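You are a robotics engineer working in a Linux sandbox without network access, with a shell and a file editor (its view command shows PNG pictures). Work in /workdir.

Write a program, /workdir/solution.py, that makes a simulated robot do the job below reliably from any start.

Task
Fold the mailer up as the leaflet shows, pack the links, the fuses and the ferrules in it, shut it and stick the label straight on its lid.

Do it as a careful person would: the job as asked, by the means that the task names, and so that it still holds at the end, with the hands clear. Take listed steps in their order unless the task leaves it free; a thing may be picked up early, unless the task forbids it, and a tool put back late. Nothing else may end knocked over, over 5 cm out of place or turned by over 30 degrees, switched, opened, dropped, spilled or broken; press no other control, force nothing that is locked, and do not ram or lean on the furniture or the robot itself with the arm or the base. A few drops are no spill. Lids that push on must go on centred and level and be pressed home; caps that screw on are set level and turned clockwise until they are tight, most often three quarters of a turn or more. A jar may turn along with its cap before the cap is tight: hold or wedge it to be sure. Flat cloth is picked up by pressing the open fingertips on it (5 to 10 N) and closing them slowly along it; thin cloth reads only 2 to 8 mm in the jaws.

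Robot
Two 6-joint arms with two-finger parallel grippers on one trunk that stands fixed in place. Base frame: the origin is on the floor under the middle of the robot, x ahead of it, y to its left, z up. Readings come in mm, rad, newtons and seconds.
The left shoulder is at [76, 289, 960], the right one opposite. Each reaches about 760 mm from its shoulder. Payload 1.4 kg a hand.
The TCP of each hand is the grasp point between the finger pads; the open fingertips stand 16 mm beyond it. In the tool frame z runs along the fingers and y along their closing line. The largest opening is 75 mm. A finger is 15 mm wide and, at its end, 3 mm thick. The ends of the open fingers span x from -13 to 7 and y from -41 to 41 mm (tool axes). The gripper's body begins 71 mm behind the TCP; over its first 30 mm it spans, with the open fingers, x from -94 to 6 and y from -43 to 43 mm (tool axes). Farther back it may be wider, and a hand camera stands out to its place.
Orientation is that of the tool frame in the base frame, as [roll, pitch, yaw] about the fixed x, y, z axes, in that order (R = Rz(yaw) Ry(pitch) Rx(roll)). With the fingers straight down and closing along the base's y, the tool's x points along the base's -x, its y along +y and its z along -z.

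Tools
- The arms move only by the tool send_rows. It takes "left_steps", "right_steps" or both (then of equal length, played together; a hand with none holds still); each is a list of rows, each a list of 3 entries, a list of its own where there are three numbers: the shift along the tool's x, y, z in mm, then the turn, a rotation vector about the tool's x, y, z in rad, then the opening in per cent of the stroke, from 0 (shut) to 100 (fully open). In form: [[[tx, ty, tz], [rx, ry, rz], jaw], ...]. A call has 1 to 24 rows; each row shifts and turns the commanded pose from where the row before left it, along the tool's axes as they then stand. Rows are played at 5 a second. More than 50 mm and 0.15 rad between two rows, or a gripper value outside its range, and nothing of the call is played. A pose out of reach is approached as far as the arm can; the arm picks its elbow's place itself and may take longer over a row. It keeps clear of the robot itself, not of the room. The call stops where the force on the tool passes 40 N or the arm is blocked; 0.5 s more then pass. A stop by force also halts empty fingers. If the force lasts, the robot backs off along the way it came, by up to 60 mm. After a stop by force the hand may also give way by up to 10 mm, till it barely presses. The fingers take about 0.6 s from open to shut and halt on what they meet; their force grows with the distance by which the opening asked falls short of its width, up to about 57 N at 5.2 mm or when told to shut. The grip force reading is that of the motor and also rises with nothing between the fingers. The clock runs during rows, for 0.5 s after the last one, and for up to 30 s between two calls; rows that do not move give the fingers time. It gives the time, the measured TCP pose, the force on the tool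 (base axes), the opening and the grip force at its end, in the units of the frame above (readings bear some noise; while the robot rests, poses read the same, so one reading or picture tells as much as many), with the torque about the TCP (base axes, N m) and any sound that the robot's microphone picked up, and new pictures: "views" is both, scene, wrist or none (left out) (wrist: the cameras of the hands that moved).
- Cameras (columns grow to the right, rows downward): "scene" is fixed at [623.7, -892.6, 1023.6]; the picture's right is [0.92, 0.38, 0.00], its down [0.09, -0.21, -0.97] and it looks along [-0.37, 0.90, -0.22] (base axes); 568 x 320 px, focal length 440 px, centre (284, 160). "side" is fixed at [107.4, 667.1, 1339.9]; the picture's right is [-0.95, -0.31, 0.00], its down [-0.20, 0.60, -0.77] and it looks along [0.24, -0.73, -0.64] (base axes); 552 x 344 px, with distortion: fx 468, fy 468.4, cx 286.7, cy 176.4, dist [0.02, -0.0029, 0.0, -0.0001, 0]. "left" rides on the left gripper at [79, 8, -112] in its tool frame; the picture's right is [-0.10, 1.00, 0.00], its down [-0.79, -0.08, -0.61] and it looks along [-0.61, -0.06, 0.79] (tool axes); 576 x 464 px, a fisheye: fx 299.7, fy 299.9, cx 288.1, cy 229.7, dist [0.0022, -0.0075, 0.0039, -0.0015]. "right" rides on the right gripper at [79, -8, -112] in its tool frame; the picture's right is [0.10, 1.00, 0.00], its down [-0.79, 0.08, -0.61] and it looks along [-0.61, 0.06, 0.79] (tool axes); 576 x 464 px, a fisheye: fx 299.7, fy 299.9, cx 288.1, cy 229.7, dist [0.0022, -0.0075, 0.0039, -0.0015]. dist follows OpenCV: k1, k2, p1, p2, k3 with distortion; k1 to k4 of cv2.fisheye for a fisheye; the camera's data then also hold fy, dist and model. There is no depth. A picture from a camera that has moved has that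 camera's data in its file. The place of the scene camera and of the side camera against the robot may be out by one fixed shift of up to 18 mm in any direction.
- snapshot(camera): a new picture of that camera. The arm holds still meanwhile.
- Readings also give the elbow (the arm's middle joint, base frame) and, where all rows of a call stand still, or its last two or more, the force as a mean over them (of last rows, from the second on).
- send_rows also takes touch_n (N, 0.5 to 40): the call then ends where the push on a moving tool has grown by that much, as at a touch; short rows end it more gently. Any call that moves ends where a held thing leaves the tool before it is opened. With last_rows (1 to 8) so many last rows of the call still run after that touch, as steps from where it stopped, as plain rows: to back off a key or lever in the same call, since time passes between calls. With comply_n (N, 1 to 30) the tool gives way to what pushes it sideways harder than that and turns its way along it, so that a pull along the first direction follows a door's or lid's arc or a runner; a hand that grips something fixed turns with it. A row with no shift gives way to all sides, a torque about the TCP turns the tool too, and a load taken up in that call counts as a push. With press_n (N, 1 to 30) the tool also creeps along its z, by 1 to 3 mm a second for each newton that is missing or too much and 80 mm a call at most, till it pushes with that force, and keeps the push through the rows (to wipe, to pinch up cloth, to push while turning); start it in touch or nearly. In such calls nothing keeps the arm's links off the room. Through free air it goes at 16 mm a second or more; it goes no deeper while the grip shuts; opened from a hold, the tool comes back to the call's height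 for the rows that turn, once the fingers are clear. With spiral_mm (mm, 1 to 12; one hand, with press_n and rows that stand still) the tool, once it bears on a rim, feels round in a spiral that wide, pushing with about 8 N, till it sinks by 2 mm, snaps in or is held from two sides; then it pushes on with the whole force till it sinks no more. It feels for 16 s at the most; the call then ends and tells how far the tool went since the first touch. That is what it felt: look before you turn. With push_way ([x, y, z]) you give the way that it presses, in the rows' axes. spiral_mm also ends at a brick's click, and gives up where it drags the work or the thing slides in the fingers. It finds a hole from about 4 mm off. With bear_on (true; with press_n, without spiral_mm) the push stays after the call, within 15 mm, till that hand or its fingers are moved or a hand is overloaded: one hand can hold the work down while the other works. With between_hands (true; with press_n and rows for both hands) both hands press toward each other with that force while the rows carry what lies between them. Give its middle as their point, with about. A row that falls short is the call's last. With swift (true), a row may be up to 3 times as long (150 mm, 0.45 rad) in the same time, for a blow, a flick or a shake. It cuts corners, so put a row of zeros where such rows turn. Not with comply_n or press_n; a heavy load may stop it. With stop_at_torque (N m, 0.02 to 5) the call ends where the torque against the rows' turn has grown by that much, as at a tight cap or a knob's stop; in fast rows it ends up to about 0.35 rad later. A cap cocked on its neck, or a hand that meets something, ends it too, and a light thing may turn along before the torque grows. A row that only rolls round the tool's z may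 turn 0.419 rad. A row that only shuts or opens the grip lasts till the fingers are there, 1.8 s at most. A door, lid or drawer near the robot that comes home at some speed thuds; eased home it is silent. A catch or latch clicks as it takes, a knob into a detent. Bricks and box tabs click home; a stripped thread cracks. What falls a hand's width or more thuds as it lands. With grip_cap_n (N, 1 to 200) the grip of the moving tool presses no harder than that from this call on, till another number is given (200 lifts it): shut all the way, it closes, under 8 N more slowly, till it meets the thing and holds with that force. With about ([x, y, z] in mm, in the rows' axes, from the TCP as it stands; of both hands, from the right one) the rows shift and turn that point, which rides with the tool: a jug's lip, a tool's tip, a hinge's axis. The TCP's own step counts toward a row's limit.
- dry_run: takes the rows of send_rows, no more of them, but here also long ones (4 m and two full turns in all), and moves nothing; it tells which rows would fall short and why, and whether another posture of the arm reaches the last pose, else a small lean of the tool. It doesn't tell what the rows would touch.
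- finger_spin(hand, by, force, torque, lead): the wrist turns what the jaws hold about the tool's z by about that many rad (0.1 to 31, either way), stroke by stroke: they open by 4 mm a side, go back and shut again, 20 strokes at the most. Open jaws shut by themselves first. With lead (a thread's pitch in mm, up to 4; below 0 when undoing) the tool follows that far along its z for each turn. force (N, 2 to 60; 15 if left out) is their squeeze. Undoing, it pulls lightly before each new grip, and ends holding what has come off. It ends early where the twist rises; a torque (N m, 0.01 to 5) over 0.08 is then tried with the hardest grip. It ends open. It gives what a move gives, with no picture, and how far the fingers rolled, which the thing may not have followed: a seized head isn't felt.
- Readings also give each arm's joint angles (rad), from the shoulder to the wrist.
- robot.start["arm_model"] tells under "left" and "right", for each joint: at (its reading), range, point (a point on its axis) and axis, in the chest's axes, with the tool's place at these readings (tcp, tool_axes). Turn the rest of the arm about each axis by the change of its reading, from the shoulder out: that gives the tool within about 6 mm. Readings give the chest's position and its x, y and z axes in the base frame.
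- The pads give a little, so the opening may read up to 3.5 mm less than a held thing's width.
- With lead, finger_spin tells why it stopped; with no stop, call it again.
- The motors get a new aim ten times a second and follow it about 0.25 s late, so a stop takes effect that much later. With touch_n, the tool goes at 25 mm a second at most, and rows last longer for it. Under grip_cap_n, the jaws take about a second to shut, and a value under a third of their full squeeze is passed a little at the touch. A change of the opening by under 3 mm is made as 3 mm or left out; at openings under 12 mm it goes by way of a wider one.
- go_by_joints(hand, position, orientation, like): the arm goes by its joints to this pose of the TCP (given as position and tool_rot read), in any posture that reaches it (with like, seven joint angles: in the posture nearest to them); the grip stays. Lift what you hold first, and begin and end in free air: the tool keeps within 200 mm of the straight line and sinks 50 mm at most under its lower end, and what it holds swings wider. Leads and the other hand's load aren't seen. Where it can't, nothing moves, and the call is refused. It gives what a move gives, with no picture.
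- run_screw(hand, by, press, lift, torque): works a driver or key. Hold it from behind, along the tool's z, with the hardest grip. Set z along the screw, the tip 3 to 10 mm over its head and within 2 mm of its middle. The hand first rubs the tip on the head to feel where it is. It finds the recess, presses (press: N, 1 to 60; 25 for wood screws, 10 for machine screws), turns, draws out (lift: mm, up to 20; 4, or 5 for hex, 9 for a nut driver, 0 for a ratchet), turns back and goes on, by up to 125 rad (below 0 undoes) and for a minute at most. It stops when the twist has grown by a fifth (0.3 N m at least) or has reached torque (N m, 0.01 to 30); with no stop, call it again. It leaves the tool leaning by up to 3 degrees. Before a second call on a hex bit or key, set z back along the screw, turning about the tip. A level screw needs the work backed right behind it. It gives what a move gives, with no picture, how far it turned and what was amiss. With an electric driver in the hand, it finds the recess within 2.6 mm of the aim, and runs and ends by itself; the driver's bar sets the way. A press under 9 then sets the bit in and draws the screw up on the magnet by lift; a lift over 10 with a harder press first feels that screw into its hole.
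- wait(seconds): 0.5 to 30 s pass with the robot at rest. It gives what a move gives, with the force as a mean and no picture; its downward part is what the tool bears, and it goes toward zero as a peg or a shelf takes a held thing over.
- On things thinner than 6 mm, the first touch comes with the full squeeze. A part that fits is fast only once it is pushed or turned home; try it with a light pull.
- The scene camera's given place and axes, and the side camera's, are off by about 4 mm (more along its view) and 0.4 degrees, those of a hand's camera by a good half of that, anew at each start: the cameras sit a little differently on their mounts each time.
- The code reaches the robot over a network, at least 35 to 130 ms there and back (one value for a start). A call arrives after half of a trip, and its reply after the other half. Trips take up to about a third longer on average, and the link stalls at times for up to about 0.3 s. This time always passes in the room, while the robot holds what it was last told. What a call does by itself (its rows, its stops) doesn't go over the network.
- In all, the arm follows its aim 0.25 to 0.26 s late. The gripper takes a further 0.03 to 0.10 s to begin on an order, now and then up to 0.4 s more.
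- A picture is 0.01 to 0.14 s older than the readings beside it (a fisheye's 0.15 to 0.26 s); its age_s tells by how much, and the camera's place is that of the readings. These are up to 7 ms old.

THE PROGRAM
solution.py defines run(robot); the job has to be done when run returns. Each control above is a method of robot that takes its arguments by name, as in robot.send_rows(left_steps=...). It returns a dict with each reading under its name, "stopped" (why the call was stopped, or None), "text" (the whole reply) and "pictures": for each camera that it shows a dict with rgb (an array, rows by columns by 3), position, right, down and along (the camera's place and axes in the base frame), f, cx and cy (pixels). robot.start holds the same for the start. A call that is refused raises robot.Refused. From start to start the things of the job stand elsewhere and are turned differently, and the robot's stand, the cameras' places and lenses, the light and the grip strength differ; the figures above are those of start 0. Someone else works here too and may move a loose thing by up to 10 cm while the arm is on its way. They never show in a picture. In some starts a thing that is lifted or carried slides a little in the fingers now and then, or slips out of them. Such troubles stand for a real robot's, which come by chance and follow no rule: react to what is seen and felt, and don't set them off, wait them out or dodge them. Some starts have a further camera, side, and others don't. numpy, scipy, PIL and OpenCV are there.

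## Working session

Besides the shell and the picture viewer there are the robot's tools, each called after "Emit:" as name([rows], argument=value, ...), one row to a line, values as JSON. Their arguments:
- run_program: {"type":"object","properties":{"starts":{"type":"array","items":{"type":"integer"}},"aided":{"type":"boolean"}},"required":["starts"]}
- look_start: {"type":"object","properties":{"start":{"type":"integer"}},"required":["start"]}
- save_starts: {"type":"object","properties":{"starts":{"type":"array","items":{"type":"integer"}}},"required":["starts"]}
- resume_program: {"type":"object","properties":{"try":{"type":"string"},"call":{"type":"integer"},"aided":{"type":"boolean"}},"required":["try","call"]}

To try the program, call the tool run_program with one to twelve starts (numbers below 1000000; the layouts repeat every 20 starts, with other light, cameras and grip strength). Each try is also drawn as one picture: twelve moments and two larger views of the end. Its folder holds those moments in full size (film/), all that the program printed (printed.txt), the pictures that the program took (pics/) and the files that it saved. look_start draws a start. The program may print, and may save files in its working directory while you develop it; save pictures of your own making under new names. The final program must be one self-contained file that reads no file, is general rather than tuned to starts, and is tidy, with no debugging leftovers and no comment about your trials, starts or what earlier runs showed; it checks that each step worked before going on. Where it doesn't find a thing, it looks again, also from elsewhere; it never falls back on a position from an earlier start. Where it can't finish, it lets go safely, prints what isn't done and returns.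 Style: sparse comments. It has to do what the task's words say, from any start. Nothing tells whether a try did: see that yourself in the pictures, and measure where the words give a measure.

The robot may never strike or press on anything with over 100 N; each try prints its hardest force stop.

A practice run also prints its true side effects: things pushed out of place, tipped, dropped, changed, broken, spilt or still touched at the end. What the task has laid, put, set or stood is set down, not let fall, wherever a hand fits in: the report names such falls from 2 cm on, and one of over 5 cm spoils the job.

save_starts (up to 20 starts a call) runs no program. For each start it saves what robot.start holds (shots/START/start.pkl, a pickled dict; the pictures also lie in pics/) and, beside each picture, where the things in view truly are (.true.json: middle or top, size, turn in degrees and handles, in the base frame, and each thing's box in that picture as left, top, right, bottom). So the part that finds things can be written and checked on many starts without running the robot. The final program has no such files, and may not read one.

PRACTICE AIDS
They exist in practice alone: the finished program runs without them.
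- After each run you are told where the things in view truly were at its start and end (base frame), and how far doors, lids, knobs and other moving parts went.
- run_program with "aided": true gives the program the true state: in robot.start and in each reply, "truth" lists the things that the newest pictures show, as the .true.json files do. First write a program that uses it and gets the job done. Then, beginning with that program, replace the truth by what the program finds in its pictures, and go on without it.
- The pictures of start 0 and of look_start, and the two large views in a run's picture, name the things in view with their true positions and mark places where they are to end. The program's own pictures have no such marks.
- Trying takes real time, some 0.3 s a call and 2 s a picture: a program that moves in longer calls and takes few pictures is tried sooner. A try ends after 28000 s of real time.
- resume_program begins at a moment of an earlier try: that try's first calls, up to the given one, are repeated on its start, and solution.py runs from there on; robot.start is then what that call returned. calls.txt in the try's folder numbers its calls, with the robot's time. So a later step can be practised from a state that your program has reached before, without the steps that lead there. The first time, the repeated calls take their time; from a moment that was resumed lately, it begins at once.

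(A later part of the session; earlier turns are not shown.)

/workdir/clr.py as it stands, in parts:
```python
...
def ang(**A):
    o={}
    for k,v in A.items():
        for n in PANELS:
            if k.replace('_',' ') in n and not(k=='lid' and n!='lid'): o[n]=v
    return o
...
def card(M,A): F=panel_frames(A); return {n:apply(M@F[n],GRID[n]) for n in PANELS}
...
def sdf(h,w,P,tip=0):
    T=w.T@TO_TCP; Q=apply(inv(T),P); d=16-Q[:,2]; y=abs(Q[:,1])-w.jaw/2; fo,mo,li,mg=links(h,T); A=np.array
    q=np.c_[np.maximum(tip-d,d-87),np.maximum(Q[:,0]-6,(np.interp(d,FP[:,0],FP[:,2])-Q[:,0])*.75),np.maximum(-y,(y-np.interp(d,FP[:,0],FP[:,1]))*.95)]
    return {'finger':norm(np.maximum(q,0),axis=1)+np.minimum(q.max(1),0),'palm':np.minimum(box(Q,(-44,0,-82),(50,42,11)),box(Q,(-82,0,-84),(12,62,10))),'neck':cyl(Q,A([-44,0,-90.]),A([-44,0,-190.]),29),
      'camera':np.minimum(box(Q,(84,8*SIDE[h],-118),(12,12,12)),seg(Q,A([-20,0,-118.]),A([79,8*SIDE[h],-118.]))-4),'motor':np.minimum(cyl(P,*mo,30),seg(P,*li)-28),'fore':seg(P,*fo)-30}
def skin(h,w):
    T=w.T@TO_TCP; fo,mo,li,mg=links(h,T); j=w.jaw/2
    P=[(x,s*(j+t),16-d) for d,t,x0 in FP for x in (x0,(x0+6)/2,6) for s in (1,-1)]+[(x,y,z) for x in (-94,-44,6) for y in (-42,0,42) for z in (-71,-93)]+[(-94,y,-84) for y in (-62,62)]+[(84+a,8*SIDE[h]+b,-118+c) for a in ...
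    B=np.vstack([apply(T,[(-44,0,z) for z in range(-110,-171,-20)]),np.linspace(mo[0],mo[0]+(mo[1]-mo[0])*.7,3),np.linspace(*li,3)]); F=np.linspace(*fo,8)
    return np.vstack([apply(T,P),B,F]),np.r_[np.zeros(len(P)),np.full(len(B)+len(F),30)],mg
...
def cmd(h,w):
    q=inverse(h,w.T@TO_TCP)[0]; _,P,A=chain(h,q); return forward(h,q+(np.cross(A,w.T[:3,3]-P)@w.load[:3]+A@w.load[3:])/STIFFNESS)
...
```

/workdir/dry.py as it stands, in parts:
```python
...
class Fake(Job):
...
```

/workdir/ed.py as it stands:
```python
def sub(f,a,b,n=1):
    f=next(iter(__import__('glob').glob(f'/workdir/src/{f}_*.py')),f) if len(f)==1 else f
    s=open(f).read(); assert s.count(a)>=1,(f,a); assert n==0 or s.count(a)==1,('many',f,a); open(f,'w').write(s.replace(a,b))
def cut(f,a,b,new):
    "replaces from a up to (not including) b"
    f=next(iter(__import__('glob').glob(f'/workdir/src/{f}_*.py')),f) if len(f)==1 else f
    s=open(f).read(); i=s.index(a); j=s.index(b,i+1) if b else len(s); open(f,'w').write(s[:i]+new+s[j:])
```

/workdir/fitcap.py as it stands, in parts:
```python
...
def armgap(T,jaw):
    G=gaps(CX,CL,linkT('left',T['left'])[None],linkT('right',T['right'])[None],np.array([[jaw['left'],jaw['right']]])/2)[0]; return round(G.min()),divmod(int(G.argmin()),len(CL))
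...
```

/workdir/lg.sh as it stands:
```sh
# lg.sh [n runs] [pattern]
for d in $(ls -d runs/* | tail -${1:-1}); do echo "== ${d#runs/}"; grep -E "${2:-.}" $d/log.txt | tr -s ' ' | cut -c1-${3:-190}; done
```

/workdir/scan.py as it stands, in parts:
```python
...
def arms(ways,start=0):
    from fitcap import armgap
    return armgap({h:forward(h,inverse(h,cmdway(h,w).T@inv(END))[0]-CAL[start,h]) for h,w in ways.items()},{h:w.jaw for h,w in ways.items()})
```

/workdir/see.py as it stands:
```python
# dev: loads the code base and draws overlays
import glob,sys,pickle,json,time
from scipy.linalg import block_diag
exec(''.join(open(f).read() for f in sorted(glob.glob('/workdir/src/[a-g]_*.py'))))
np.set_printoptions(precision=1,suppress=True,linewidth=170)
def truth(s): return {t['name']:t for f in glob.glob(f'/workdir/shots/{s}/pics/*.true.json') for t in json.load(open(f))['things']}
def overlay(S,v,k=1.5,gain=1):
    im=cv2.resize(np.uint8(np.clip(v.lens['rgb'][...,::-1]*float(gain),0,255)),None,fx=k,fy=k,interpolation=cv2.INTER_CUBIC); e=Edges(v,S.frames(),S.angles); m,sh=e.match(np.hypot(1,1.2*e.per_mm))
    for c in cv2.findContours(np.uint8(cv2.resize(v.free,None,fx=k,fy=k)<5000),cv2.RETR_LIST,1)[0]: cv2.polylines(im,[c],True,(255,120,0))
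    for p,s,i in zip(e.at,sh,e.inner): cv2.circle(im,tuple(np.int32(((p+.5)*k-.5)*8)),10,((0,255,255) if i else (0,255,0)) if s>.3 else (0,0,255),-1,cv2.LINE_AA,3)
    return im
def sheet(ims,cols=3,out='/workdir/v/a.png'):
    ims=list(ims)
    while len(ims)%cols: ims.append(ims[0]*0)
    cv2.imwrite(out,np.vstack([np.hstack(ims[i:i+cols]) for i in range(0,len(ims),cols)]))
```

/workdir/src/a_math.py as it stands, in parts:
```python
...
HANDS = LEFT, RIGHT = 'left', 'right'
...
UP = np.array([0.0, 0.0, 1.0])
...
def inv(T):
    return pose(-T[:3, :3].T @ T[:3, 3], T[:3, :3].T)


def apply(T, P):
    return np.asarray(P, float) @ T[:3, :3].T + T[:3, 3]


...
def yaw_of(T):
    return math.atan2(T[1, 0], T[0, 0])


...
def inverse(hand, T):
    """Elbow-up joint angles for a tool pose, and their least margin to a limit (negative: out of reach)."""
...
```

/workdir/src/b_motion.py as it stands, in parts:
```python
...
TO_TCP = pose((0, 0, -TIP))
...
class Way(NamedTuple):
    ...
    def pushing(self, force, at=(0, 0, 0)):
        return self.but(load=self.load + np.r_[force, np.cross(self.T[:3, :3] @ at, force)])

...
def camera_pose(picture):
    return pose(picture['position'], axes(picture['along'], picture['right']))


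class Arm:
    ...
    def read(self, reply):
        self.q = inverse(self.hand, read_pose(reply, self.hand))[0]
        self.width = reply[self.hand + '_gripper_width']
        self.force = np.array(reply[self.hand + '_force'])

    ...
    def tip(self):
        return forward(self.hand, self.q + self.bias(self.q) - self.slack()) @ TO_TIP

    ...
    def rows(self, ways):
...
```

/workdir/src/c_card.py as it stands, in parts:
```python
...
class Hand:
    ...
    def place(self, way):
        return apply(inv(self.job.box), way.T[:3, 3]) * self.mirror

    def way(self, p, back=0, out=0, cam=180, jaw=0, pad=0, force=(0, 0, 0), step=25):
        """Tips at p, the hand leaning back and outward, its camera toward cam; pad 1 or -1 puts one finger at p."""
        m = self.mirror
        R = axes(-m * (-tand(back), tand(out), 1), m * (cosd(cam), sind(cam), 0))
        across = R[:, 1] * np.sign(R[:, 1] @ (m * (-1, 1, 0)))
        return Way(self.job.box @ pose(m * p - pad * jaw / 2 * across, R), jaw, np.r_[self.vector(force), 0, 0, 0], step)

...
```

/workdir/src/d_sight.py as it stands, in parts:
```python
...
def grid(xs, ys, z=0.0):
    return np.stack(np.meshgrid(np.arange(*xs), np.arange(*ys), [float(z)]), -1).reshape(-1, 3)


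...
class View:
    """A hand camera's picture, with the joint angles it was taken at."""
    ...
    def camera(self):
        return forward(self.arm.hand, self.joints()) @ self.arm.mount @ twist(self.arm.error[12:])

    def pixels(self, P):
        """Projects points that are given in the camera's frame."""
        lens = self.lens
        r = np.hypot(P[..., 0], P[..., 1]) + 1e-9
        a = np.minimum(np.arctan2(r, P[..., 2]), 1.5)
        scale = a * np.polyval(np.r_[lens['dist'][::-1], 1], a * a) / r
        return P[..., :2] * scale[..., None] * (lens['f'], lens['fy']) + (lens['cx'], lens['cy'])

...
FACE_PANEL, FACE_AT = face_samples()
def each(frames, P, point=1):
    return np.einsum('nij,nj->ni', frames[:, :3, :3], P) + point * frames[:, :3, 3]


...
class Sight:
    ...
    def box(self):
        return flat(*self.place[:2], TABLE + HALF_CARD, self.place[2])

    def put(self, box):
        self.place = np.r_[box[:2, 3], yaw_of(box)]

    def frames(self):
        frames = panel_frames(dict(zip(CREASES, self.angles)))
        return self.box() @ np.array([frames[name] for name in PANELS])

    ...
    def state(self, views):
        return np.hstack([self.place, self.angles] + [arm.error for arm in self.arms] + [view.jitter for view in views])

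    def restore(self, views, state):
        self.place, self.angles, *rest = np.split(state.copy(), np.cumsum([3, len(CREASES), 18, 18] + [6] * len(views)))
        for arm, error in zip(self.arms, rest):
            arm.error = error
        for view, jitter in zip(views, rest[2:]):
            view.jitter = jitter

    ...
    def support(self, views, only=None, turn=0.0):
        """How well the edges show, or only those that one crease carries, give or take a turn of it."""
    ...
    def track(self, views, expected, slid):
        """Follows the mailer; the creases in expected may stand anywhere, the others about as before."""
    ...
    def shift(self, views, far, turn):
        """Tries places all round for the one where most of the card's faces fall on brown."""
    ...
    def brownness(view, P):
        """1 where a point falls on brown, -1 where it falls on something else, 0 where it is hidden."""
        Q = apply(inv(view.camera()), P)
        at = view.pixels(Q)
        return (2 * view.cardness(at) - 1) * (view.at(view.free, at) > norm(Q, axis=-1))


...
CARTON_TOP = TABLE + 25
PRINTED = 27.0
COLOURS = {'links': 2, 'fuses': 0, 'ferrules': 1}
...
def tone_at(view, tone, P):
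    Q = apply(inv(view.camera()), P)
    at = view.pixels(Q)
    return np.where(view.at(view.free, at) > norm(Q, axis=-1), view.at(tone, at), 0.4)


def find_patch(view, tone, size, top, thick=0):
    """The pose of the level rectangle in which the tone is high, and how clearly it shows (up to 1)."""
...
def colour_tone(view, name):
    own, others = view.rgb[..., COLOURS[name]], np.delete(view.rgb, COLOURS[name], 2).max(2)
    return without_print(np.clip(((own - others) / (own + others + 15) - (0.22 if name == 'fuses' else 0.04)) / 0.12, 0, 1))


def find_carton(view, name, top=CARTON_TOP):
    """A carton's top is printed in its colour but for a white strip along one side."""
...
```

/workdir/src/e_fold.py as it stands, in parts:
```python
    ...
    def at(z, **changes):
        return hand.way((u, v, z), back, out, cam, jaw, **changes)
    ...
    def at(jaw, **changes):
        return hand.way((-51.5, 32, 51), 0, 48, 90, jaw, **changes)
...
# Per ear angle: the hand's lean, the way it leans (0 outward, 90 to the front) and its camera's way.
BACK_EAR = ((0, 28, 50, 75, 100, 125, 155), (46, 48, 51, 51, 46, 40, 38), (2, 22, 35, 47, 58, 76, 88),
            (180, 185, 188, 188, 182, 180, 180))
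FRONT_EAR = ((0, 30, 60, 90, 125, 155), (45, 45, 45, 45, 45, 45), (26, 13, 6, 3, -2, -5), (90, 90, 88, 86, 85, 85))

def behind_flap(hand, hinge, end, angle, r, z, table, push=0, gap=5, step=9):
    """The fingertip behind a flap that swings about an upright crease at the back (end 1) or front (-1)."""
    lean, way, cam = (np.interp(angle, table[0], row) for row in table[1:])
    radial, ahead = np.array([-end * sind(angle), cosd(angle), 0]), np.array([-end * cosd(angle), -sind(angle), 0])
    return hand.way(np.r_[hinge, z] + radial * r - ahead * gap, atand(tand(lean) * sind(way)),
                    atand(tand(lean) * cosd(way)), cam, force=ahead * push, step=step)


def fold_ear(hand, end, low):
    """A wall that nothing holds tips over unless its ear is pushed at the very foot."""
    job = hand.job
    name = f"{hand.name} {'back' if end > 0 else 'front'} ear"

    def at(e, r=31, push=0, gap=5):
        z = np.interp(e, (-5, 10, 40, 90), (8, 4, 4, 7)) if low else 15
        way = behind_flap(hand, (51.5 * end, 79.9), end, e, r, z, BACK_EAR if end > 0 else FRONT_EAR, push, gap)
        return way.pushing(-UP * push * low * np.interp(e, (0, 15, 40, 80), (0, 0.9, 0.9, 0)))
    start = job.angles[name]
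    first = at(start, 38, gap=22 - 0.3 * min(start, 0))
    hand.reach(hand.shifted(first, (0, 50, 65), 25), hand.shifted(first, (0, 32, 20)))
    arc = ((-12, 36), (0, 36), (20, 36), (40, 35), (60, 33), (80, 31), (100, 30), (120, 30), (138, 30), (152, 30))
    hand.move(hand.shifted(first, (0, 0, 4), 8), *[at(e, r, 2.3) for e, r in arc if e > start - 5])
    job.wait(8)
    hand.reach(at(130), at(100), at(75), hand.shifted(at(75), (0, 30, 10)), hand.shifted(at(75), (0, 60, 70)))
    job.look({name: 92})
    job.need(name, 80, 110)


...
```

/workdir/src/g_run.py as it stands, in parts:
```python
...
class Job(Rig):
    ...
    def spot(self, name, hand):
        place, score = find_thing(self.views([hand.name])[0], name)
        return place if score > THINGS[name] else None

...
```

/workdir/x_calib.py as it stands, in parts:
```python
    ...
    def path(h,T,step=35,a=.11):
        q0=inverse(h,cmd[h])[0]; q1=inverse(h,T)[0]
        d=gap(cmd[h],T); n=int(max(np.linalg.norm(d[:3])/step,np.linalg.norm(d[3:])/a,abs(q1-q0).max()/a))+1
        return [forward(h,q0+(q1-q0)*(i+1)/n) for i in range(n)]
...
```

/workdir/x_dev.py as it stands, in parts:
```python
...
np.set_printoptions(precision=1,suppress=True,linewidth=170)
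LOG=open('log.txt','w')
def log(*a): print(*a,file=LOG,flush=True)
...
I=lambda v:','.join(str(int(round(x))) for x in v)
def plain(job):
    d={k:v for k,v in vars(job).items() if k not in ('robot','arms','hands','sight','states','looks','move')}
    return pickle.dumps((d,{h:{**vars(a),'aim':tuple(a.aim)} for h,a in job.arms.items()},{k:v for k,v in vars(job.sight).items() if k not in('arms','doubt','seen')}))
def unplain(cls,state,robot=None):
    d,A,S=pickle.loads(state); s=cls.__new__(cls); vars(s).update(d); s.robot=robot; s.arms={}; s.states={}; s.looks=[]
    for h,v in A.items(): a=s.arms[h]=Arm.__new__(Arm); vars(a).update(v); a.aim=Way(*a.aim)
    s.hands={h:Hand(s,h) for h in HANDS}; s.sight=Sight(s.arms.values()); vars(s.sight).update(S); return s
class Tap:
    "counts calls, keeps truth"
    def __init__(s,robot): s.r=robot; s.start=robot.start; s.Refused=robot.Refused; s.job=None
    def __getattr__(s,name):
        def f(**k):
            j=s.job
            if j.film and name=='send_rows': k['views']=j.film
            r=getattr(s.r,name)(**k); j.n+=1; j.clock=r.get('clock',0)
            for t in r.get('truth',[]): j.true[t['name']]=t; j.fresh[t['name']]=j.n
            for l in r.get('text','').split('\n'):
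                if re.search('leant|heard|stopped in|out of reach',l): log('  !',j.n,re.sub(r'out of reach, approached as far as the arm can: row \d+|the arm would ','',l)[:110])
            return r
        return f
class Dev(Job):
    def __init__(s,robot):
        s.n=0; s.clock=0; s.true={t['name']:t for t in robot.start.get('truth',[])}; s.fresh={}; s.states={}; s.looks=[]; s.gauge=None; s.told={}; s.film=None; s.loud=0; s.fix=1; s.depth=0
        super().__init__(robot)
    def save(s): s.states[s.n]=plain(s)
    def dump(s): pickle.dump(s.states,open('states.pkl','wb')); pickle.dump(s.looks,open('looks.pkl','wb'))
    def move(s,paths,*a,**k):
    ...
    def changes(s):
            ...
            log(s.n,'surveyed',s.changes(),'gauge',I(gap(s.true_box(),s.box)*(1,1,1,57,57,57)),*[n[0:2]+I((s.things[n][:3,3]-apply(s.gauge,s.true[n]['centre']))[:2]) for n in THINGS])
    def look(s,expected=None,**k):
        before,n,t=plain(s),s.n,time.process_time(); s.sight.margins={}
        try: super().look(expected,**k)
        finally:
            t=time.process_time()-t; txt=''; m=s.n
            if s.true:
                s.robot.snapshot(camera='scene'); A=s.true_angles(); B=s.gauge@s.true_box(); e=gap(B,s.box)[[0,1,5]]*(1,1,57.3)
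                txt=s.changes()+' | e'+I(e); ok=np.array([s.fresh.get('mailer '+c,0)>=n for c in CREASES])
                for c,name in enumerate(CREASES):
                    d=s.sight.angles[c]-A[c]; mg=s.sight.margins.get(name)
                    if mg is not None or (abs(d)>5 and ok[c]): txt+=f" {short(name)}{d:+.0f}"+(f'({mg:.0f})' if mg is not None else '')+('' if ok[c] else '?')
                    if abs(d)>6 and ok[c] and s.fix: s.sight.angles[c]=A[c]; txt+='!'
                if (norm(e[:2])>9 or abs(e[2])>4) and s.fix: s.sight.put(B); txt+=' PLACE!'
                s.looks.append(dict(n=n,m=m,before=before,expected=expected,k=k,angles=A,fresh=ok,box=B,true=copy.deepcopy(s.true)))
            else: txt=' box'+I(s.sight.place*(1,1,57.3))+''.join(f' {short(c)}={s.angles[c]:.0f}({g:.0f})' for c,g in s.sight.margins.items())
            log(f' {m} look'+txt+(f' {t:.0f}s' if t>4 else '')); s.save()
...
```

Emit:
resume_program(try="102_start6", call=184, aided=true)

```text
start 6: the program ran to its end; ended at 387 s after 22 calls; force stops 0; side effects: mb box front is still touched; picture: runs/104_start6/film.png
truly, at the start (base frame, mm): mailer middle [301.0, 89.0, 721.0], turned -88.0 degrees; links middle [503.0, -129.0, 737.0], turned -11.0 degrees; mailer inside top [305.0, 89.0, 723.0], turned -88.0 degrees; fuses middle [489.0, -206.0, 737.0], turned -11.0 degrees; ferrules middle [475.0, -282.0, 737.0], turned -11.0 degrees; label middle [403.0, 416.0, 795.0], turned -91.0 degrees; mailer left back ear middle [383.0, 194.0, 721.0], turned to 0.0 degrees (shut 90.0, open 0.0); mailer left outer wall middle [297.0, 208.0, 721.0], turned to -0.0 degrees (shut 90.0, open 0.0); mailer left wall top middle [296.0, 247.0, 721.0],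 turned to -0.0 degrees (shut 90.0, open 0.0); mailer back wall middle [388.0, 92.0, 721.0], turned to -0.0 degrees (shut 90.0, open 0.0); mailer left inner wall middle [295.0, 285.0, 721.0], turned to -0.0 degrees (shut 90.0, open 0.0); mailer left lid wing middle [469.0, 192.0, 721.0], turned to 0.0 degrees (shut 90.0, open 0.0); mailer left front ear middle [212.0, 189.0, 721.0], turned to -0.0 degrees (shut 90.0, open 0.0); mailer lid middle [473.0, 94.0, 721.0], turned to -0.0 degrees (shut 90.0, open 0.0); mailer front wall middle [214.0, 87.0, 721.0], turned to 0.0 degrees (shut 90.0, open 0.0); mailer right back ear middle [389.0, -11.0, 721.0], turned to 0.0 degrees (shut 90.0, open 0.0)
truly, at the end (base frame, mm): mailer middle [378.0, 10.0, 721.0], turned -94.0 degrees; links middle [500.0, -128.0, 737.0], turned -7.0 degrees; mailer inside top [382.0, 10.0, 723.0], turned -94.0 degrees; fuses middle [489.0, -206.0, 737.0], turned -11.0 degrees; ferrules middle [475.0, -282.0, 737.0], turned -11.0 degrees; label middle [403.0, 416.0, 795.0], turned -91.0 degrees; mailer front wall middle [327.0, 14.0, 757.0], turned to 90.6 degrees (shut 90.0, open 0.0); mailer right front ear middle [344.0, -67.0, 755.0], turned to 89.5 degrees (shut 90.0, open 0.0); mailer right wall top middle [372.0, -70.0, 792.0], turned to 94.2 degrees (shut 90.0, open 0.0); mailer right inner wall middle [372.0, -66.0, 757.0], turned to 85.2 degrees (shut 90.0, open 0.0); mailer right outer wall middle [372.0, -73.0, 757.0], turned to 89.6 degrees (shut 90.0, open 0.0); mailer left lid wing middle [439.0, 104.0, 842.0], turned to 3.2 degrees (shut 90.0, open 0.0); mailer right back ear middle [402.0, -72.0, 756.0], turned to 89.5 degrees (shut 90.0, open 0.0); mailer left wall top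 middle [389.0, 168.0, 722.0], turned to 0.5 degrees (shut 90.0, open 0.0); mailer left inner wall middle [392.0, 206.0, 722.0], turned to 0.4 degrees (shut 90.0, open 0.0); mailer left front ear middle [327.0, 116.0, 756.0], turned to -17.2 degrees (shut 90.0, open 0.0)
truly, parts that move: mailer left back ear turns from 90 (shut) to 0 (open) degrees: 0 at the start, -54.2 to 150.5 on the way, 89.2 at the end; mailer left outer wall turns from 90 (shut) to 0 (open) degrees: -0 at the start, -0.1 to 0.3 on the way, 0.1 at the end; mailer left wall top turns from 90 (shut) to 0 (open) degrees: -0 at the start, -0.1 to 1.1 on the way, 0.5 at the end; mailer back wall turns from 90 (shut) to 0 (open) degrees: -0 at the start, -4.1 to 155.6 on the way, 88.6 at the end; mailer left inner wall turns from 90 (shut) to 0 (open) degrees: -0 at the start, -0 to 1.2 on the way, 0.4 at the end; mailer left lid wing turns from 90 (shut) to 0 (open) degrees: 0 at the start, 0 to 3.2 on the way, 3.2 at the end; mailer left front ear turns from 90 (shut) to 0 (open) degrees: -0 at the start, -38.2 to -0 on the way, -17.2 at the end; mailer lid turns from 90 (shut) to 0 (open) degrees: -0 at the start, -10.8 to 7.3 on the way, -0.2 at the end
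```

```bash
cd /workdir && ./lg.sh; ls runs/104*/pics | grep png | head -1
```

```text
== 104_start6
184 fold_ear l 1 False t=356
 185 fold_ear l e0,4,-1 F-5,-2,1 w0 
 186 fold_ear l e-2,3,-1 F-2,0,2 w0 
 187 fold_ear l e-1,2,-1 F0,-1,2 w0 
 188 fold_ear l e-12,1,-2 F5,0,-3 w0 LbackE=14
 189 fold_ear l e-12,0,-2 F4,0,-2 w0 LbackE=23
 190 fold_ear l e-9,0,-1 F5,1,-2 w0 LbackE=37
 191 fold_ear l e-9,-3,-1 F4,1,-3 w0 LbackE=56
 192 fold_ear l e-8,-4,0 F3,2,-1 w0 LbackE=72
 193 fold_ear l e-7,-7,0 F2,2,0 w0 LbackE=88
 194 fold_ear l e2,6,-5 F-1,7,-4 w0 box375,12,-3,1 LbackE=78
 195 fold_ear l e2,-8,1 F-3,2,0 w0 box378,10,-4,0 LbackE=110
 196 fold_ear l e5,-10,2 F-2,3,1 w0 LbackE=135
 197 fold_ear l e7,-8,2 F-3,4,2 w0 LbackE=150
 199 fold_ear l e-3,-3,-5 F2,-2,-2 w0 LbackE=113
 200 fold_ear l e-2,0,1 F2,0,0 w0 LbackE=89
 201 fold_ear l e0,1,0 F0,-1,3 w0 
 202 fold_ear l e2,1,3 F2,-1,-4 w0 
 203 fold_ear l e3,-2,3 F2,-1,0 w0 Lwing=3
 205 look | e4,-3,1 LbackE-2(9)? Rinner+5
206 END 0
220_left.png
```

```bash
cd /workdir && cat > t.py <<'E'
from dry import *
import itertools
g=Fake(10); g.sight.place=np.array([378,0,0.]); L,R=g.hands.values(); hold=L.way((-51.5,32,51),0,48,90,0,force=(0,0,-20))
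def f(e,lean,way,cam,gap,n=1,z=13):
    C=clr.card(g.box,clr.ang(front_wall=89,back_wall=89,back_ear=e,front_ear=-17)); C={k:v[::2] for k,v in C.items() if any(s in k for s in('right lid w','lid','tuck','right front e','front w','back w')) and 'left' not in k}
    w=behind_flap(R,(51.5,79.9),1,e,np.interp(e,(20,100),(36,30)),z,((0,1),(lean,)*2,(way,)*2,(cam,)*2),0,gap)
    o=[]
    for k,v in clr.sdf(RIGHT,w,np.vstack(list(C.values()))).items(): o.append((v.min()-1.4,k))
    Q,rad,mg=clr.skin(RIGHT,w); o+=[(mg*200,'joint'),((clr.box(Q,(72,0,825),(100,400,35))-rad)[:-8].min()-3,'slab'),((Q[:,2]-rad)[18:].min()-728,'table'),(armgap({LEFT:clr.cmd(LEFT,hold),RIGHT:w.T@TO_TCP},{LEFT:0,RIGHT:0})[0]-8,'arms')]
    return [(round(a),b) for a,b in sorted(o)[:3]]
for e,gap in ((28,1),(50,0),(65,-1),(80,-2),(100,-3),(125,-4),(150,-4)):
    now=[np.interp(e,BACK_EAR[0],r) for r in BACK_EAR[1:]]
    res=sorted(((f(e,*p,gap),p) for p in itertools.product((40,46,52,58),[w for w in range(10,101,10) if now[1]-12<w<=e-8 and w<now[1]+26],(170,180,190,200))),key=lambda r:-r[0][0][0])
    print(e,np.round(now),f(e,*now,gap)[:2],'|',*[f'{p}{r[0][0]}{r[0][1]}' for r,p in res[:4]])
E
./r t.py
```

```text
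28 [ 48.  22. 185.] [(19, 'palm'), (28, 'table')] | (52, 20, 190)25table (52, 20, 180)24palm (46, 20, 200)21palm (52, 20, 170)20palm
50 [ 51.  35. 188.] [(9, 'palm'), (25, 'table')] | (52, 30, 200)25table (52, 40, 200)20palm (58, 40, 180)18table (58, 30, 180)17table
65 [ 51.  42. 188.] [(3, 'palm'), (22, 'finger')] | (58, 50, 190)18table (58, 40, 190)17table (58, 40, 200)17table (58, 50, 200)17table
80 [ 50.  49. 187.] [(3, 'palm'), (10, 'finger')] | (58, 50, 190)18table (58, 40, 200)17table (58, 50, 200)17table (52, 60, 190)15palm
100 [ 46.  58. 182.] [(1, 'finger'), (8, 'palm')] | (58, 50, 180)13table (58, 50, 200)13palm (58, 50, 190)11palm (52, 60, 180)10palm
125 [ 40.  76. 180.] [(-3, 'finger'), (4, 'palm')] | (46, 80, 180)8palm (46, 90, 180)8palm (46, 70, 180)6finger (46, 70, 170)5finger
150 [ 38.  86. 180.] [(-10, 'finger'), (-6, 'palm')] | (52, 90, 180)4palm (52, 80, 180)3palm (52, 100, 180)3palm (46, 90, 170)2finger
```

```bash
cd /workdir && python3 - <<'E'
from ed import *
cut('e','BACK_EAR = ','FRONT_EAR','''BACK_EAR = ((0, 28, 50, 75, 100, 125, 155), (46, 51, 54, 56, 55, 48, 47), (2, 22, 36, 50, 58, 78, 90),
            (180, 188, 195, 193, 185, 180, 180))
''')
sub('e','''    def at(e, r=31, push=0, gap=5):
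''','''    def at(e, r=31, push=0, gap=5):
''')
sub('e','return way.pushing(-UP * push * low * np.interp(e, (0, 15, 40, 80), (0, 0.9, 0.9, 0)))','return way.pushing(-UP * push * low * np.interp(e, (0, 15, 40, 80), (0, 2, 2, 0)))')
sub('e','*[at(e, r, 2.3) for e, r in arc if e > start - 5])','*[at(e, r, 1, np.interp(e, (0, 90, 150), (5, 2, -2))) for e, r in arc if e > start - 5])')
E
cat >> see.py <<'E'
import os
exec(open('/workdir/x_dev.py').read().replace("LOG=open('log.txt','w')","LOG=sys.stdout"))
def picture(run,n,hand):
    f=f'{run}/pics/{n:03d}_{hand}'; d=json.load(open(f+'.json')); d['rgb']=cv2.imread(f+'.png')[...,::-1].copy(); return d
def pictures(run): return sorted((int(os.path.basename(f).split('_')[0]),f.split('_')[-1][:-4]) for f in glob.glob(run+'/pics/*.png'))
E
cat > t.py <<'E'
from see import *
print(json.load(open('runs/102_start3/pics/002_left.json')).keys(), pictures('runs/102_start3')[:40]); print(open('runs/102_start3/calls.txt').read()[:600].replace('\n',';'))
E
./r t.py
```

```text
dict_keys(['position', 'right', 'down', 'along', 'f', 'cx', 'cy', 'fy', 'dist', 'model', 'age_s']) [(0, 'left'), (0, 'right'), (0, 'scene'), (0, 'side'), (2, 'left'), (3, 'right'), (6, 'left'), (7, 'right'), (9, 'left'), (10, 'right'), (13, 'left'), (14, 'right'), (17, 'left'), (20, 'left'), (21, 'right'), (22, 'scene'), (26, 'left'), (27, 'right'), (28, 'scene'), (30, 'left'), (31, 'right'), (32, 'scene'), (34, 'left'), (35, 'right'), (36, 'scene'), (38, 'left'), (39, 'right'), (40, 'scene'), (42, 'left'), (43, 'right'), (44, 'scene'), (54, 'left'), (55, 'right'), (56, 'scene'), (73, 'left'), (74, 'right'), (75, 'scene'), (84, 'left'), (85, 'right'), (86, 'scene')]
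1 3.4 s send_rows;2 3.5 s snapshot;3 3.7 s snapshot;4 6.7 s send_rows;5 6.8 s snapshot;6 6.9 s snapshot;7 9.5 s send_rows;8 9.6 s snapshot;9 9.8 s snapshot;10 13.5 s send_rows;11 13.6 s snapshot;12 13.7 s snapshot;13 22.0 s send_rows;14 22.1 s snapshot;15 27.2 s send_rows;16 27.3 s snapshot;17 27.5 s snapshot;18 27.6 s snapshot;19 30.1 s send_rows;20 34.8 s send_rows;21 34.9 s snapshot;22 35.1 s snapshot;23 35.3 s snapshot;24 37.4 s send_rows;25 37.5 s snapshot;26 37.6 s snapshot;27 37.8 s snapshot;28 39.7 s send_rows;29 39.8 s snapshot;30 39.9 s snapshot;31 40.1 s snapshot;32 42.1 s send_rows
```

```bash
cd /workdir && cat >> see.py <<'E'
def looks(run):
    "yields record, job before the look, views"
    P=pictures(run); T=[(a[0],b[0]) for a,b,c in zip(P,P[1:],P[2:]) if (a[1],b[1],c[1])==('left','right','scene') and a[0]]
    for rec in pickle.load(open(run+'/looks.pkl','rb')):
        j=unplain(Dev,rec['before'])
        if 'pics' in rec: pics=[{**p,'rgb':cv2.imdecode(p['rgb'],1)} for p in rec['pics']]
        else: pics=[picture(run,n,h) for n,h in zip(T.pop(0),HANDS)]
        yield rec,j,(lambda j=j,pics=pics:[View(j.arms[h],p,j.arms.values()) for h,p in zip(HANDS,pics)])
E
python3 - <<'E'
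from ed import *
sub('x_dev.py',"            for t in r.get('truth',[]): j.true","            if name=='snapshot' and k['camera'] in HANDS: p=r['pictures'][k['camera']]; PICS.append({**p,'rgb':cv2.imencode('.png',p['rgb'])[1]})\n            for t in r.get('truth',[]): j.true")
sub('x_dev.py',"class Tap:","PICS=[]\nclass Tap:")
sub('x_dev.py',"s.looks.append(dict(n=n,","s.looks.append(dict(pics=PICS[-2:],n=n,")
sub('x_dev.py',"    def look(s,expected","""    def spot(s,name,hand):
        before=plain(s); r=super().spot(name,hand); t=s.true.get(name); s.save()
        if t:
            s.spots.append(dict(name=name,hand=hand.name,before=before,pic=PICS[-1],true=t))
            log(' ',s.n,'spot',name,r is not None and I(np.r_[r[:3,3]-apply(s.gauge,t['centre']),(math.degrees(yaw_of(r))-t['yaw']+90*(name=='label')+90)%180-90]),s.changes())
        else: log(' ',s.n,'spot',name,r is not None and I(r[:3,3]))
        return r
    def look(s,expected""")
sub('x_dev.py',"'looks','move')","'looks','spots','move')")
sub('x_dev.py',"s.looks=[]\n","s.looks=[]; s.spots=[]\n")
sub('x_dev.py',"s.looks=[]; s.gauge","s.looks=[]; s.spots=[]; s.gauge")
sub('x_dev.py',"open('looks.pkl','wb'))","open('looks.pkl','wb')); pickle.dump(s.spots,open('spots.pkl','wb'))")
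E
cat > t.py <<'E'
from see import *
ims=[]; rows=[]
for run in sorted(glob.glob('runs/10[12]*')):
    S=pickle.load(open(run+'/states.pkl','rb')); j=unplain(Dev,S[min(n for n in S if n>=12 and pickle.loads(S[n])[0]['gauge'] is not None)]); P=[p for p in pictures(run) if p[1]=='right' and p[0]]
    sel=P[:4]+(P[-2:] if run.endswith('102_start3') else [])
    for n,h in sel:
        j.arms[h].q=inverse(h,camera_pose(picture(run,n,h))@inv(j.arms[h].mount))[0]; j.arms[h].width=0 if n<20 else 66; v=View(j.arms[h],picture(run,n,h),[j.arms[h]])
        for name in COLOURS:
            patch,score=find_patch(v,colour_tone(v,name),(76,PRINTED),CARTON_TOP,16)
            if score<.7: continue
            c=apply(inv(patch),apply(j.gauge,j.true[name]['centre'])); 
            if abs(c[0])>12 or abs(c[1])>20: print('far',run,n,name,c,round(score,2)); continue
            F=[]
            for side in np.sign(c[1])*np.array([1,-1]):
                Q=apply(patch,grid((-33,34,1.5),(17,30,1.5))*(1,side,1)); L=tone_at(v,v.light,Q); F+=[np.percentile(L,80),L.std(),100*np.median(abs(tone_at(v,v.brown,Q))),np.percentile(tone_at(v,v.rgb.min(2),Q),70)]
            rows.append(F+[score]); 
            if F[3]<1.25*F[7]: print(run[5:],n,name,c,np.array(F),round(score,2))
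print(len(rows),np.median(rows,0))
E
./r t.py
```

```text
101_start0 10 links [ 3.2 -5.4 -8. ] [136.2  24.2   4.2 123.7 123.2  10.3   0.8 117.3] 0.96
far runs/101_start19 6 fuses [18.5 -9.7 -8. ] 0.79
101_start19 10 links [ 1.6 -7.2 -8. ] [171.5  29.3   5.9 151.5 167.2   9.2   0.8 161.5] 0.96
101_start19 13 links [ -0.1 -11.2  -8. ] [203.   89.7   5.6 177.1 165.1  14.9   1.4 158.2] 0.95
101_start3 10 links [-0.8 -7.9 -8. ] [156.6  22.7   5.2 139.2 147.4   4.9   0.5 144.8] 0.94
101_start3 14 links [ -1.  -11.2  -8. ] [172.1  65.4   5.8 155.9 149.2   6.9   0.8 145.9] 0.9
far runs/101_start7 14 links [ 164.7 -372.2   -8. ] 0.76
102_start10 10 fuses [ 4.9 -8.4 -8. ] [158.9  79.5  40.    0.4  99.3   9.8  18.7  64.4] 0.83
far runs/102_start17 7 links [-10.2 -51.1  -8. ] 0.83
102_start17 7 fuses [-3.8 -5.8 -8. ] [ 58.9  26.7  25.9  36.5 203.7  22.6   4.6 183.6] 0.85
102_start17 7 ferrules [-5.1 -3.6 -8. ] [102.5  30.2  33.1  63.6 211.2  26.6   3.4 197.4] 0.9
102_start3 10 links [-0.7 -7.7 -8. ] [160.1  23.    4.2 144.  147.3   4.4   0.6 145.1] 0.94
102_start3 14 links [ -2.2 -12.9  -8. ] [171.7  71.4   6.  155.6 151.2   5.2   0.7 148.5] 0.88
102_start6 14 links [-0.4 -9.6 -8. ] [196.2  27.5   3.2 179.6 151.7   2.4   0.3 150.6] 0.97
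65 [197.9  23.7   3.3 181.4 117.3  21.   15.2  80.3   0.9]
```

```bash
cd /workdir && cat > t.py <<'E'
from see import *
run='runs/102_start3'; S=pickle.load(open(run+'/states.pkl','rb')); j=unplain(Dev,S[242]); P=[p for p in pictures(run) if p[1]=='right'][-5:]; ims=[]
for n,h in P:
    p=picture(run,n,h); a=j.arms[h]; a.q=inverse(h,camera_pose(p)@inv(a.mount))[0]; a.width=66; v=View(a,p,[a]); im=p['rgb'][...,::-1].copy()
    for name in COLOURS:
        c,score=find_carton(v,name)
        if c is None: continue
        print(n,name,c[:3,3]-apply(j.gauge,j.true[name]['centre']),round(score,2))
        Q=v.pixels(apply(inv(v.camera())@c,[(38,23,8),(38,-23,8),(-38,-23,8),(-38,23,8)])); cv2.polylines(im,[np.int32(Q)],True,(0,255,255))
    ims.append(cv2.resize(im,None,fx=.8,fy=.8))
sheet(ims)
E
./r t.py
```

```text
274 links [-4.1  1.2  0. ] 0.91
274 fuses [-5.   1.6  0. ] 0.96
274 ferrules [-3.3  2.6  0. ] 0.88
276 links [-3.1  0.4  0. ] 0.91
276 fuses [-3.7 -0.9  0. ] 0.96
276 ferrules [-2.2 -1.5  0. ] 0.93
289 fuses [-7.9  1.6  0. ] 0.96
289 ferrules [-5.5  2.3  0. ] 0.94
291 fuses [-7.7 -1.4  0. ] 0.95
291 ferrules [-5.  -1.4  0. ] 0.95
```

View /workdir/v/a.png

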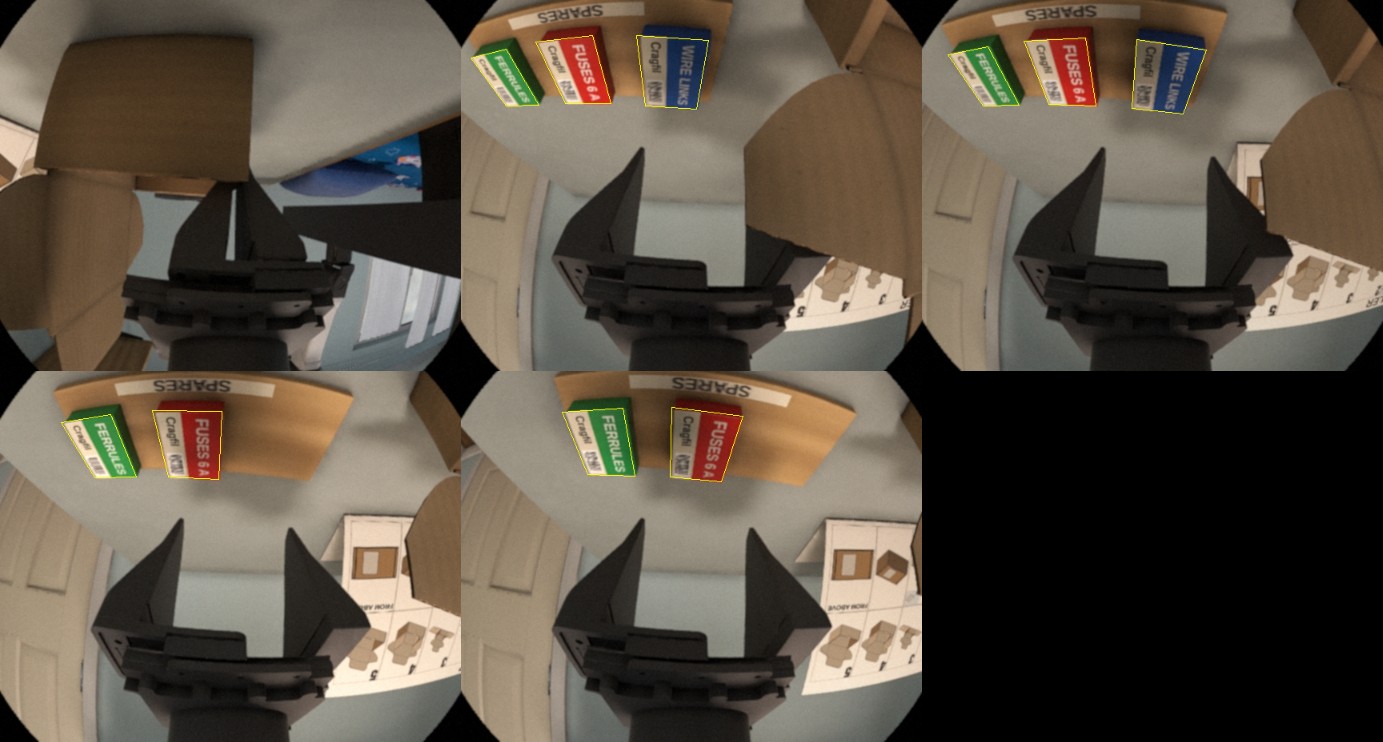

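```bash
cd /workdir && cat > t.py <<'E'
from see import *
run='runs/102_start3'; S=pickle.load(open(run+'/states.pkl','rb'))
for n in sorted(S):
    if n>=243: j=unplain(Dev,S[n]); a=j.arms['right']; print(n,j.fresh['fuses'],np.array(j.true['fuses']['centre']),'tip',a.tip()[:3,3],round(a.width),a.force, np.array(j.true['links']['centre']))
E
./r t.py
```

```text
243 243 [ 501. -253.  737.] tip [ 510.9 -226.7  817.4] 66 [-4.1 -0.6  0.5] [ 511. -176.  737.]
244 244 [ 501. -253.  737.] tip [ 511.2 -158.4  810.3] 66 [-5.1 -2.6  1.2] [ 511. -176.  737.]
246 246 [ 501. -253.  737.] tip [ 505.9 -177.9  810.8] 66 [ 3.8  2.3 -1.6] [ 511. -176.  737.]
248 248 [ 501. -253.  737.] tip [ 507.6 -174.5  759.4] 66 [0.3 0.1 1.2] [ 511. -176.  737.]
249 249 [ 501. -253.  737.] tip [ 506.6 -175.7  733.3] 52 [-1.6 -1.2  2. ] [ 511. -176.  737.]
250 250 [ 501. -253.  737.] tip [ 507.1 -176.1  733.4] 45 [-1.1 -0.6  1.6] [ 511. -174.  737.]
252 252 [ 501. -253.  737.] tip [385.7   0.6 811. ] 45 [-2.1 -3.6  0.6] [387.  -4. 813.]
253 253 [ 501. -253.  737.] tip [389.7  -1.2 739.1] 45 [-0.9  0.   1.2] [392.  -7. 740.]
254 254 [ 501. -253.  737.] tip [392.8  -1.2 730.7] 45 [ 0.1 -0.5  0.9] [395.  -7. 731.]
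255 255 [ 501. -253.  737.] tip [393.3  -1.4 730.6] 60 [-1.1 -0.7  1.3] [396.  -7. 731.]
256 256 [ 501. -253.  737.] tip [ 371.7 -118.6  823.7] 60 [ 2.7  4.9 -1.8] [396.  -7. 731.]
257 257 [ 501. -253.  737.] tip [ 498.8 -228.8  820.6] 66 [-4.1  0.2  0.7] [396.  -7. 731.]
258 258 [ 501. -253.  737.] tip [ 497.1 -217.4  811. ] 66 [-3.  -0.4  1.3] [396.  -7. 731.]
260 260 [ 501. -253.  737.] tip [ 493.2 -254.9  812.1] 66 [ 2.9  1.4 -1.9] [396.  -7. 731.]
262 262 [ 495. -223.  737.] tip [ 491.8 -254.3  758.7] 66 [-0.4  0.3  2.1] [396.  -7. 731.]
263 263 [ 501. -223.  737.] tip [ 502.  -248.4  746.4] 51 [-2.1  0.4  5.7] [396.  -7. 731.]
264 264 [ 502. -220.  737.] tip [ 507.3 -247.7  747.8] 0 [-1.  -0.3  4.5] [396.  -7. 731.]
```

```bash
cd /workdir && cat > t.py <<'E'
from see import *
rng=np.random.default_rng(0)
def faces(S,V):
    P=each(S.frames()[FACE_PANEL],FACE_AT); b=np.concatenate([S.brownness(v,P) for v in V]); return b.sum()/max(abs(b).sum(),1)
for run in ('runs/102_start3','runs/102_start6'):
  for k,(rec,j,views) in enumerate(looks(run)):
    if run[-1]=='6' and k%3: continue
    if run[-1]=='3' and k%2: continue
    S=j.sight; V=views(); S.angles=rec['angles'].copy(); S.put(rec['box']); st=S.state(V); S.track(V,{},6); good=S.place.copy(); t,c=S.support(V); o=f"{rec['m']} n{c} ok {t/c:.2f} {faces(S,V):.2f} |"
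    for d in (18,35,90):
        S.restore(V,st); a=rng.uniform(0,6.3); S.place=good+(d*math.cos(a),d*math.sin(a),rng.normal()*d/600); p0=S.place.copy(); S.track(V,{},6); t,c=S.support(V); o+=f" {d}: e{norm((S.place-good)[:2]):.0f} {t/c:.2f} {faces(S,V):.2f}"
        if d==90:
            S.restore(V,st); S.place=p0; t0=time.time(); S.shift(V,112,28); e0=norm((S.place-good)[:2]); S.track(V,{},12); t,c=S.support(V); o+=f" | shift e{e0:.0f} e{norm((S.place-good)[:2]):.0f} {t/c:.2f} {time.time()-t0:.0f}s"
    print(o,flush=True)
E
./r t.py
```

```text
17 n216 ok 0.48 1.00 | 18: e2 0.48 1.00 35: e21 -0.46 0.92 90: e94 -0.78 0.36 | shift e9 e0 0.48 0s
26 n149 ok 0.08 0.98 | 18: e2 0.07 0.99 35: e34 -0.54 0.84 90: e90 -0.69 0.41 | shift e22 e19 -0.18 0s
34 n232 ok 0.06 0.98 | 18: e16 0.12 0.98 35: e33 -0.65 0.75 90: e86 -0.92 0.39 | shift e11 e12 -0.05 0s
48 n257 ok 0.48 1.00 | 18: e2 0.48 1.00 35: e31 -0.59 0.78 90: e90 -0.56 0.76 | shift e8 e1 0.49 0s
71 n282 ok 0.08 0.88 | 18: e8 0.09 0.90 35: e28 -0.58 0.59 90: e91 -0.58 0.31 | shift e13 e1 0.11 0s
87 n375 ok 0.48 1.00 | 18: e1 0.48 1.00 35: e12 -0.25 0.95 90: e95 -0.45 0.87 | shift e4 e0 0.48 0s
96 n277 ok 0.48 1.00 | 18: e1 0.48 1.00 35: e21 -0.26 0.90 90: e91 -0.43 0.78 | shift e47 e46 -0.34 0s
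114 n486 ok 0.53 1.00 | 18: e1 0.53 1.00 35: e3 0.53 1.00 90: e91 -0.66 0.45 | shift e5 e0 0.53 0s
133 n394 ok 0.48 1.00 | 18: e1 0.48 1.00 35: e3 0.48 1.00 90: e88 -0.57 0.50 | shift e10 e0 0.48 0s
145 n527 ok 0.48 1.00 | 18: e1 0.48 1.00 35: e34 -0.76 0.42 90: e90 -0.33 0.82 | shift e5 e0 0.48 0s
161 n521 ok 0.47 1.00 | 18: e1 0.47 1.00 35: e29 -0.26 0.94 90: e85 -0.62 0.42 | shift e15 e0 0.47 0s
179 n498 ok 0.42 1.00 | 18: e1 0.42 1.00 35: e27 -0.04 0.93 90: e94 -0.74 0.27 | shift e23 e0 0.41 0s
199 n516 ok 0.38 1.00 | 18: e2 0.38 1.00 35: e32 -0.26 0.69 90: e88 -0.55 0.23 | shift e14 e0 0.38 0s
216 n583 ok 0.39 1.00 | 18: e1 0.39 1.00 35: e19 -0.12 0.95 90: e94 -0.97 -0.46 | shift e12 e0 0.39 0s
233 n590 ok 0.37 1.00 | 18: e1 0.36 1.00 35: e27 -0.19 0.85 90: e89 -0.47 0.62 | shift e13 e0 0.36 0s
15 n259 ok 0.48 1.00 | 18: e2 0.48 1.00 35: e29 -0.49 0.83 90: e94 -0.76 0.47 | shift e1 e0 0.48 0s
28 n298 ok 0.48 1.00 | 18: e2 0.48 1.00 35: e24 -0.52 0.86 90: e89 -0.46 0.95 | shift e2 e0 0.48 0s
56 n355 ok 0.38 0.98 | 18: e3 0.33 1.00 35: e4 0.37 0.98 90: e92 -0.48 0.63 | shift e6 e0 0.37 0s
81 n357 ok 0.50 1.00 | 18: e1 0.49 1.00 35: e25 -0.44 0.86 90: e90 -0.49 0.73 | shift e6 e0 0.49 0s
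94 n418 ok 0.49 1.00 | 18: e1 0.49 1.00 35: e30 -0.47 0.85 90: e90 -0.43 0.75 | shift e3 e0 0.49 0s
127 n385 ok 0.48 1.00 | 18: e2 0.48 1.00 35: e33 -0.44 0.81 90: e90 -0.38 0.62 | shift e8 e0 0.49 0s
145 n456 ok 0.51 1.00 | 18: e2 0.51 1.00 35: e23 -0.20 0.95 90: e96 -0.64 0.24 | shift e2 e0 0.51 0s
171 n485 ok 0.43 1.00 | 18: e2 0.43 1.00 35: e23 0.00 0.95 90: e93 -0.44 0.62 | shift e30 e1 0.43 0s
```

```bash
cd /workdir && cat > t.py <<'E'
from see import *
ims=[]
for rec,j,views in looks('runs/102_start3'):
    if rec['m'] in (26,71,96):
        S=j.sight; V=views(); S.angles=rec['angles'].copy(); S.put(rec['box']); S.track(V,{},6); ims+=[overlay(S,v,.8) for v in V]; print([np.round(np.divide(*S.support([v])),2) for v in V],j.arms['left'].white,j.arms['right'].white)
sheet(ims[::2]+ims[1::2])
E
./r t.py
```

```text
[np.float64(0.53), np.float64(-0.38)] [1.1 1.  0.9] [1.1 1.  0.9]
[np.float64(0.24), np.float64(-0.07)] [1.1 1.  0.9] [1.1 1.  0.9]
[np.float64(0.48), np.float64(0.49)] [1.1 1.  0.9] [1.1 1.  0.9]
```

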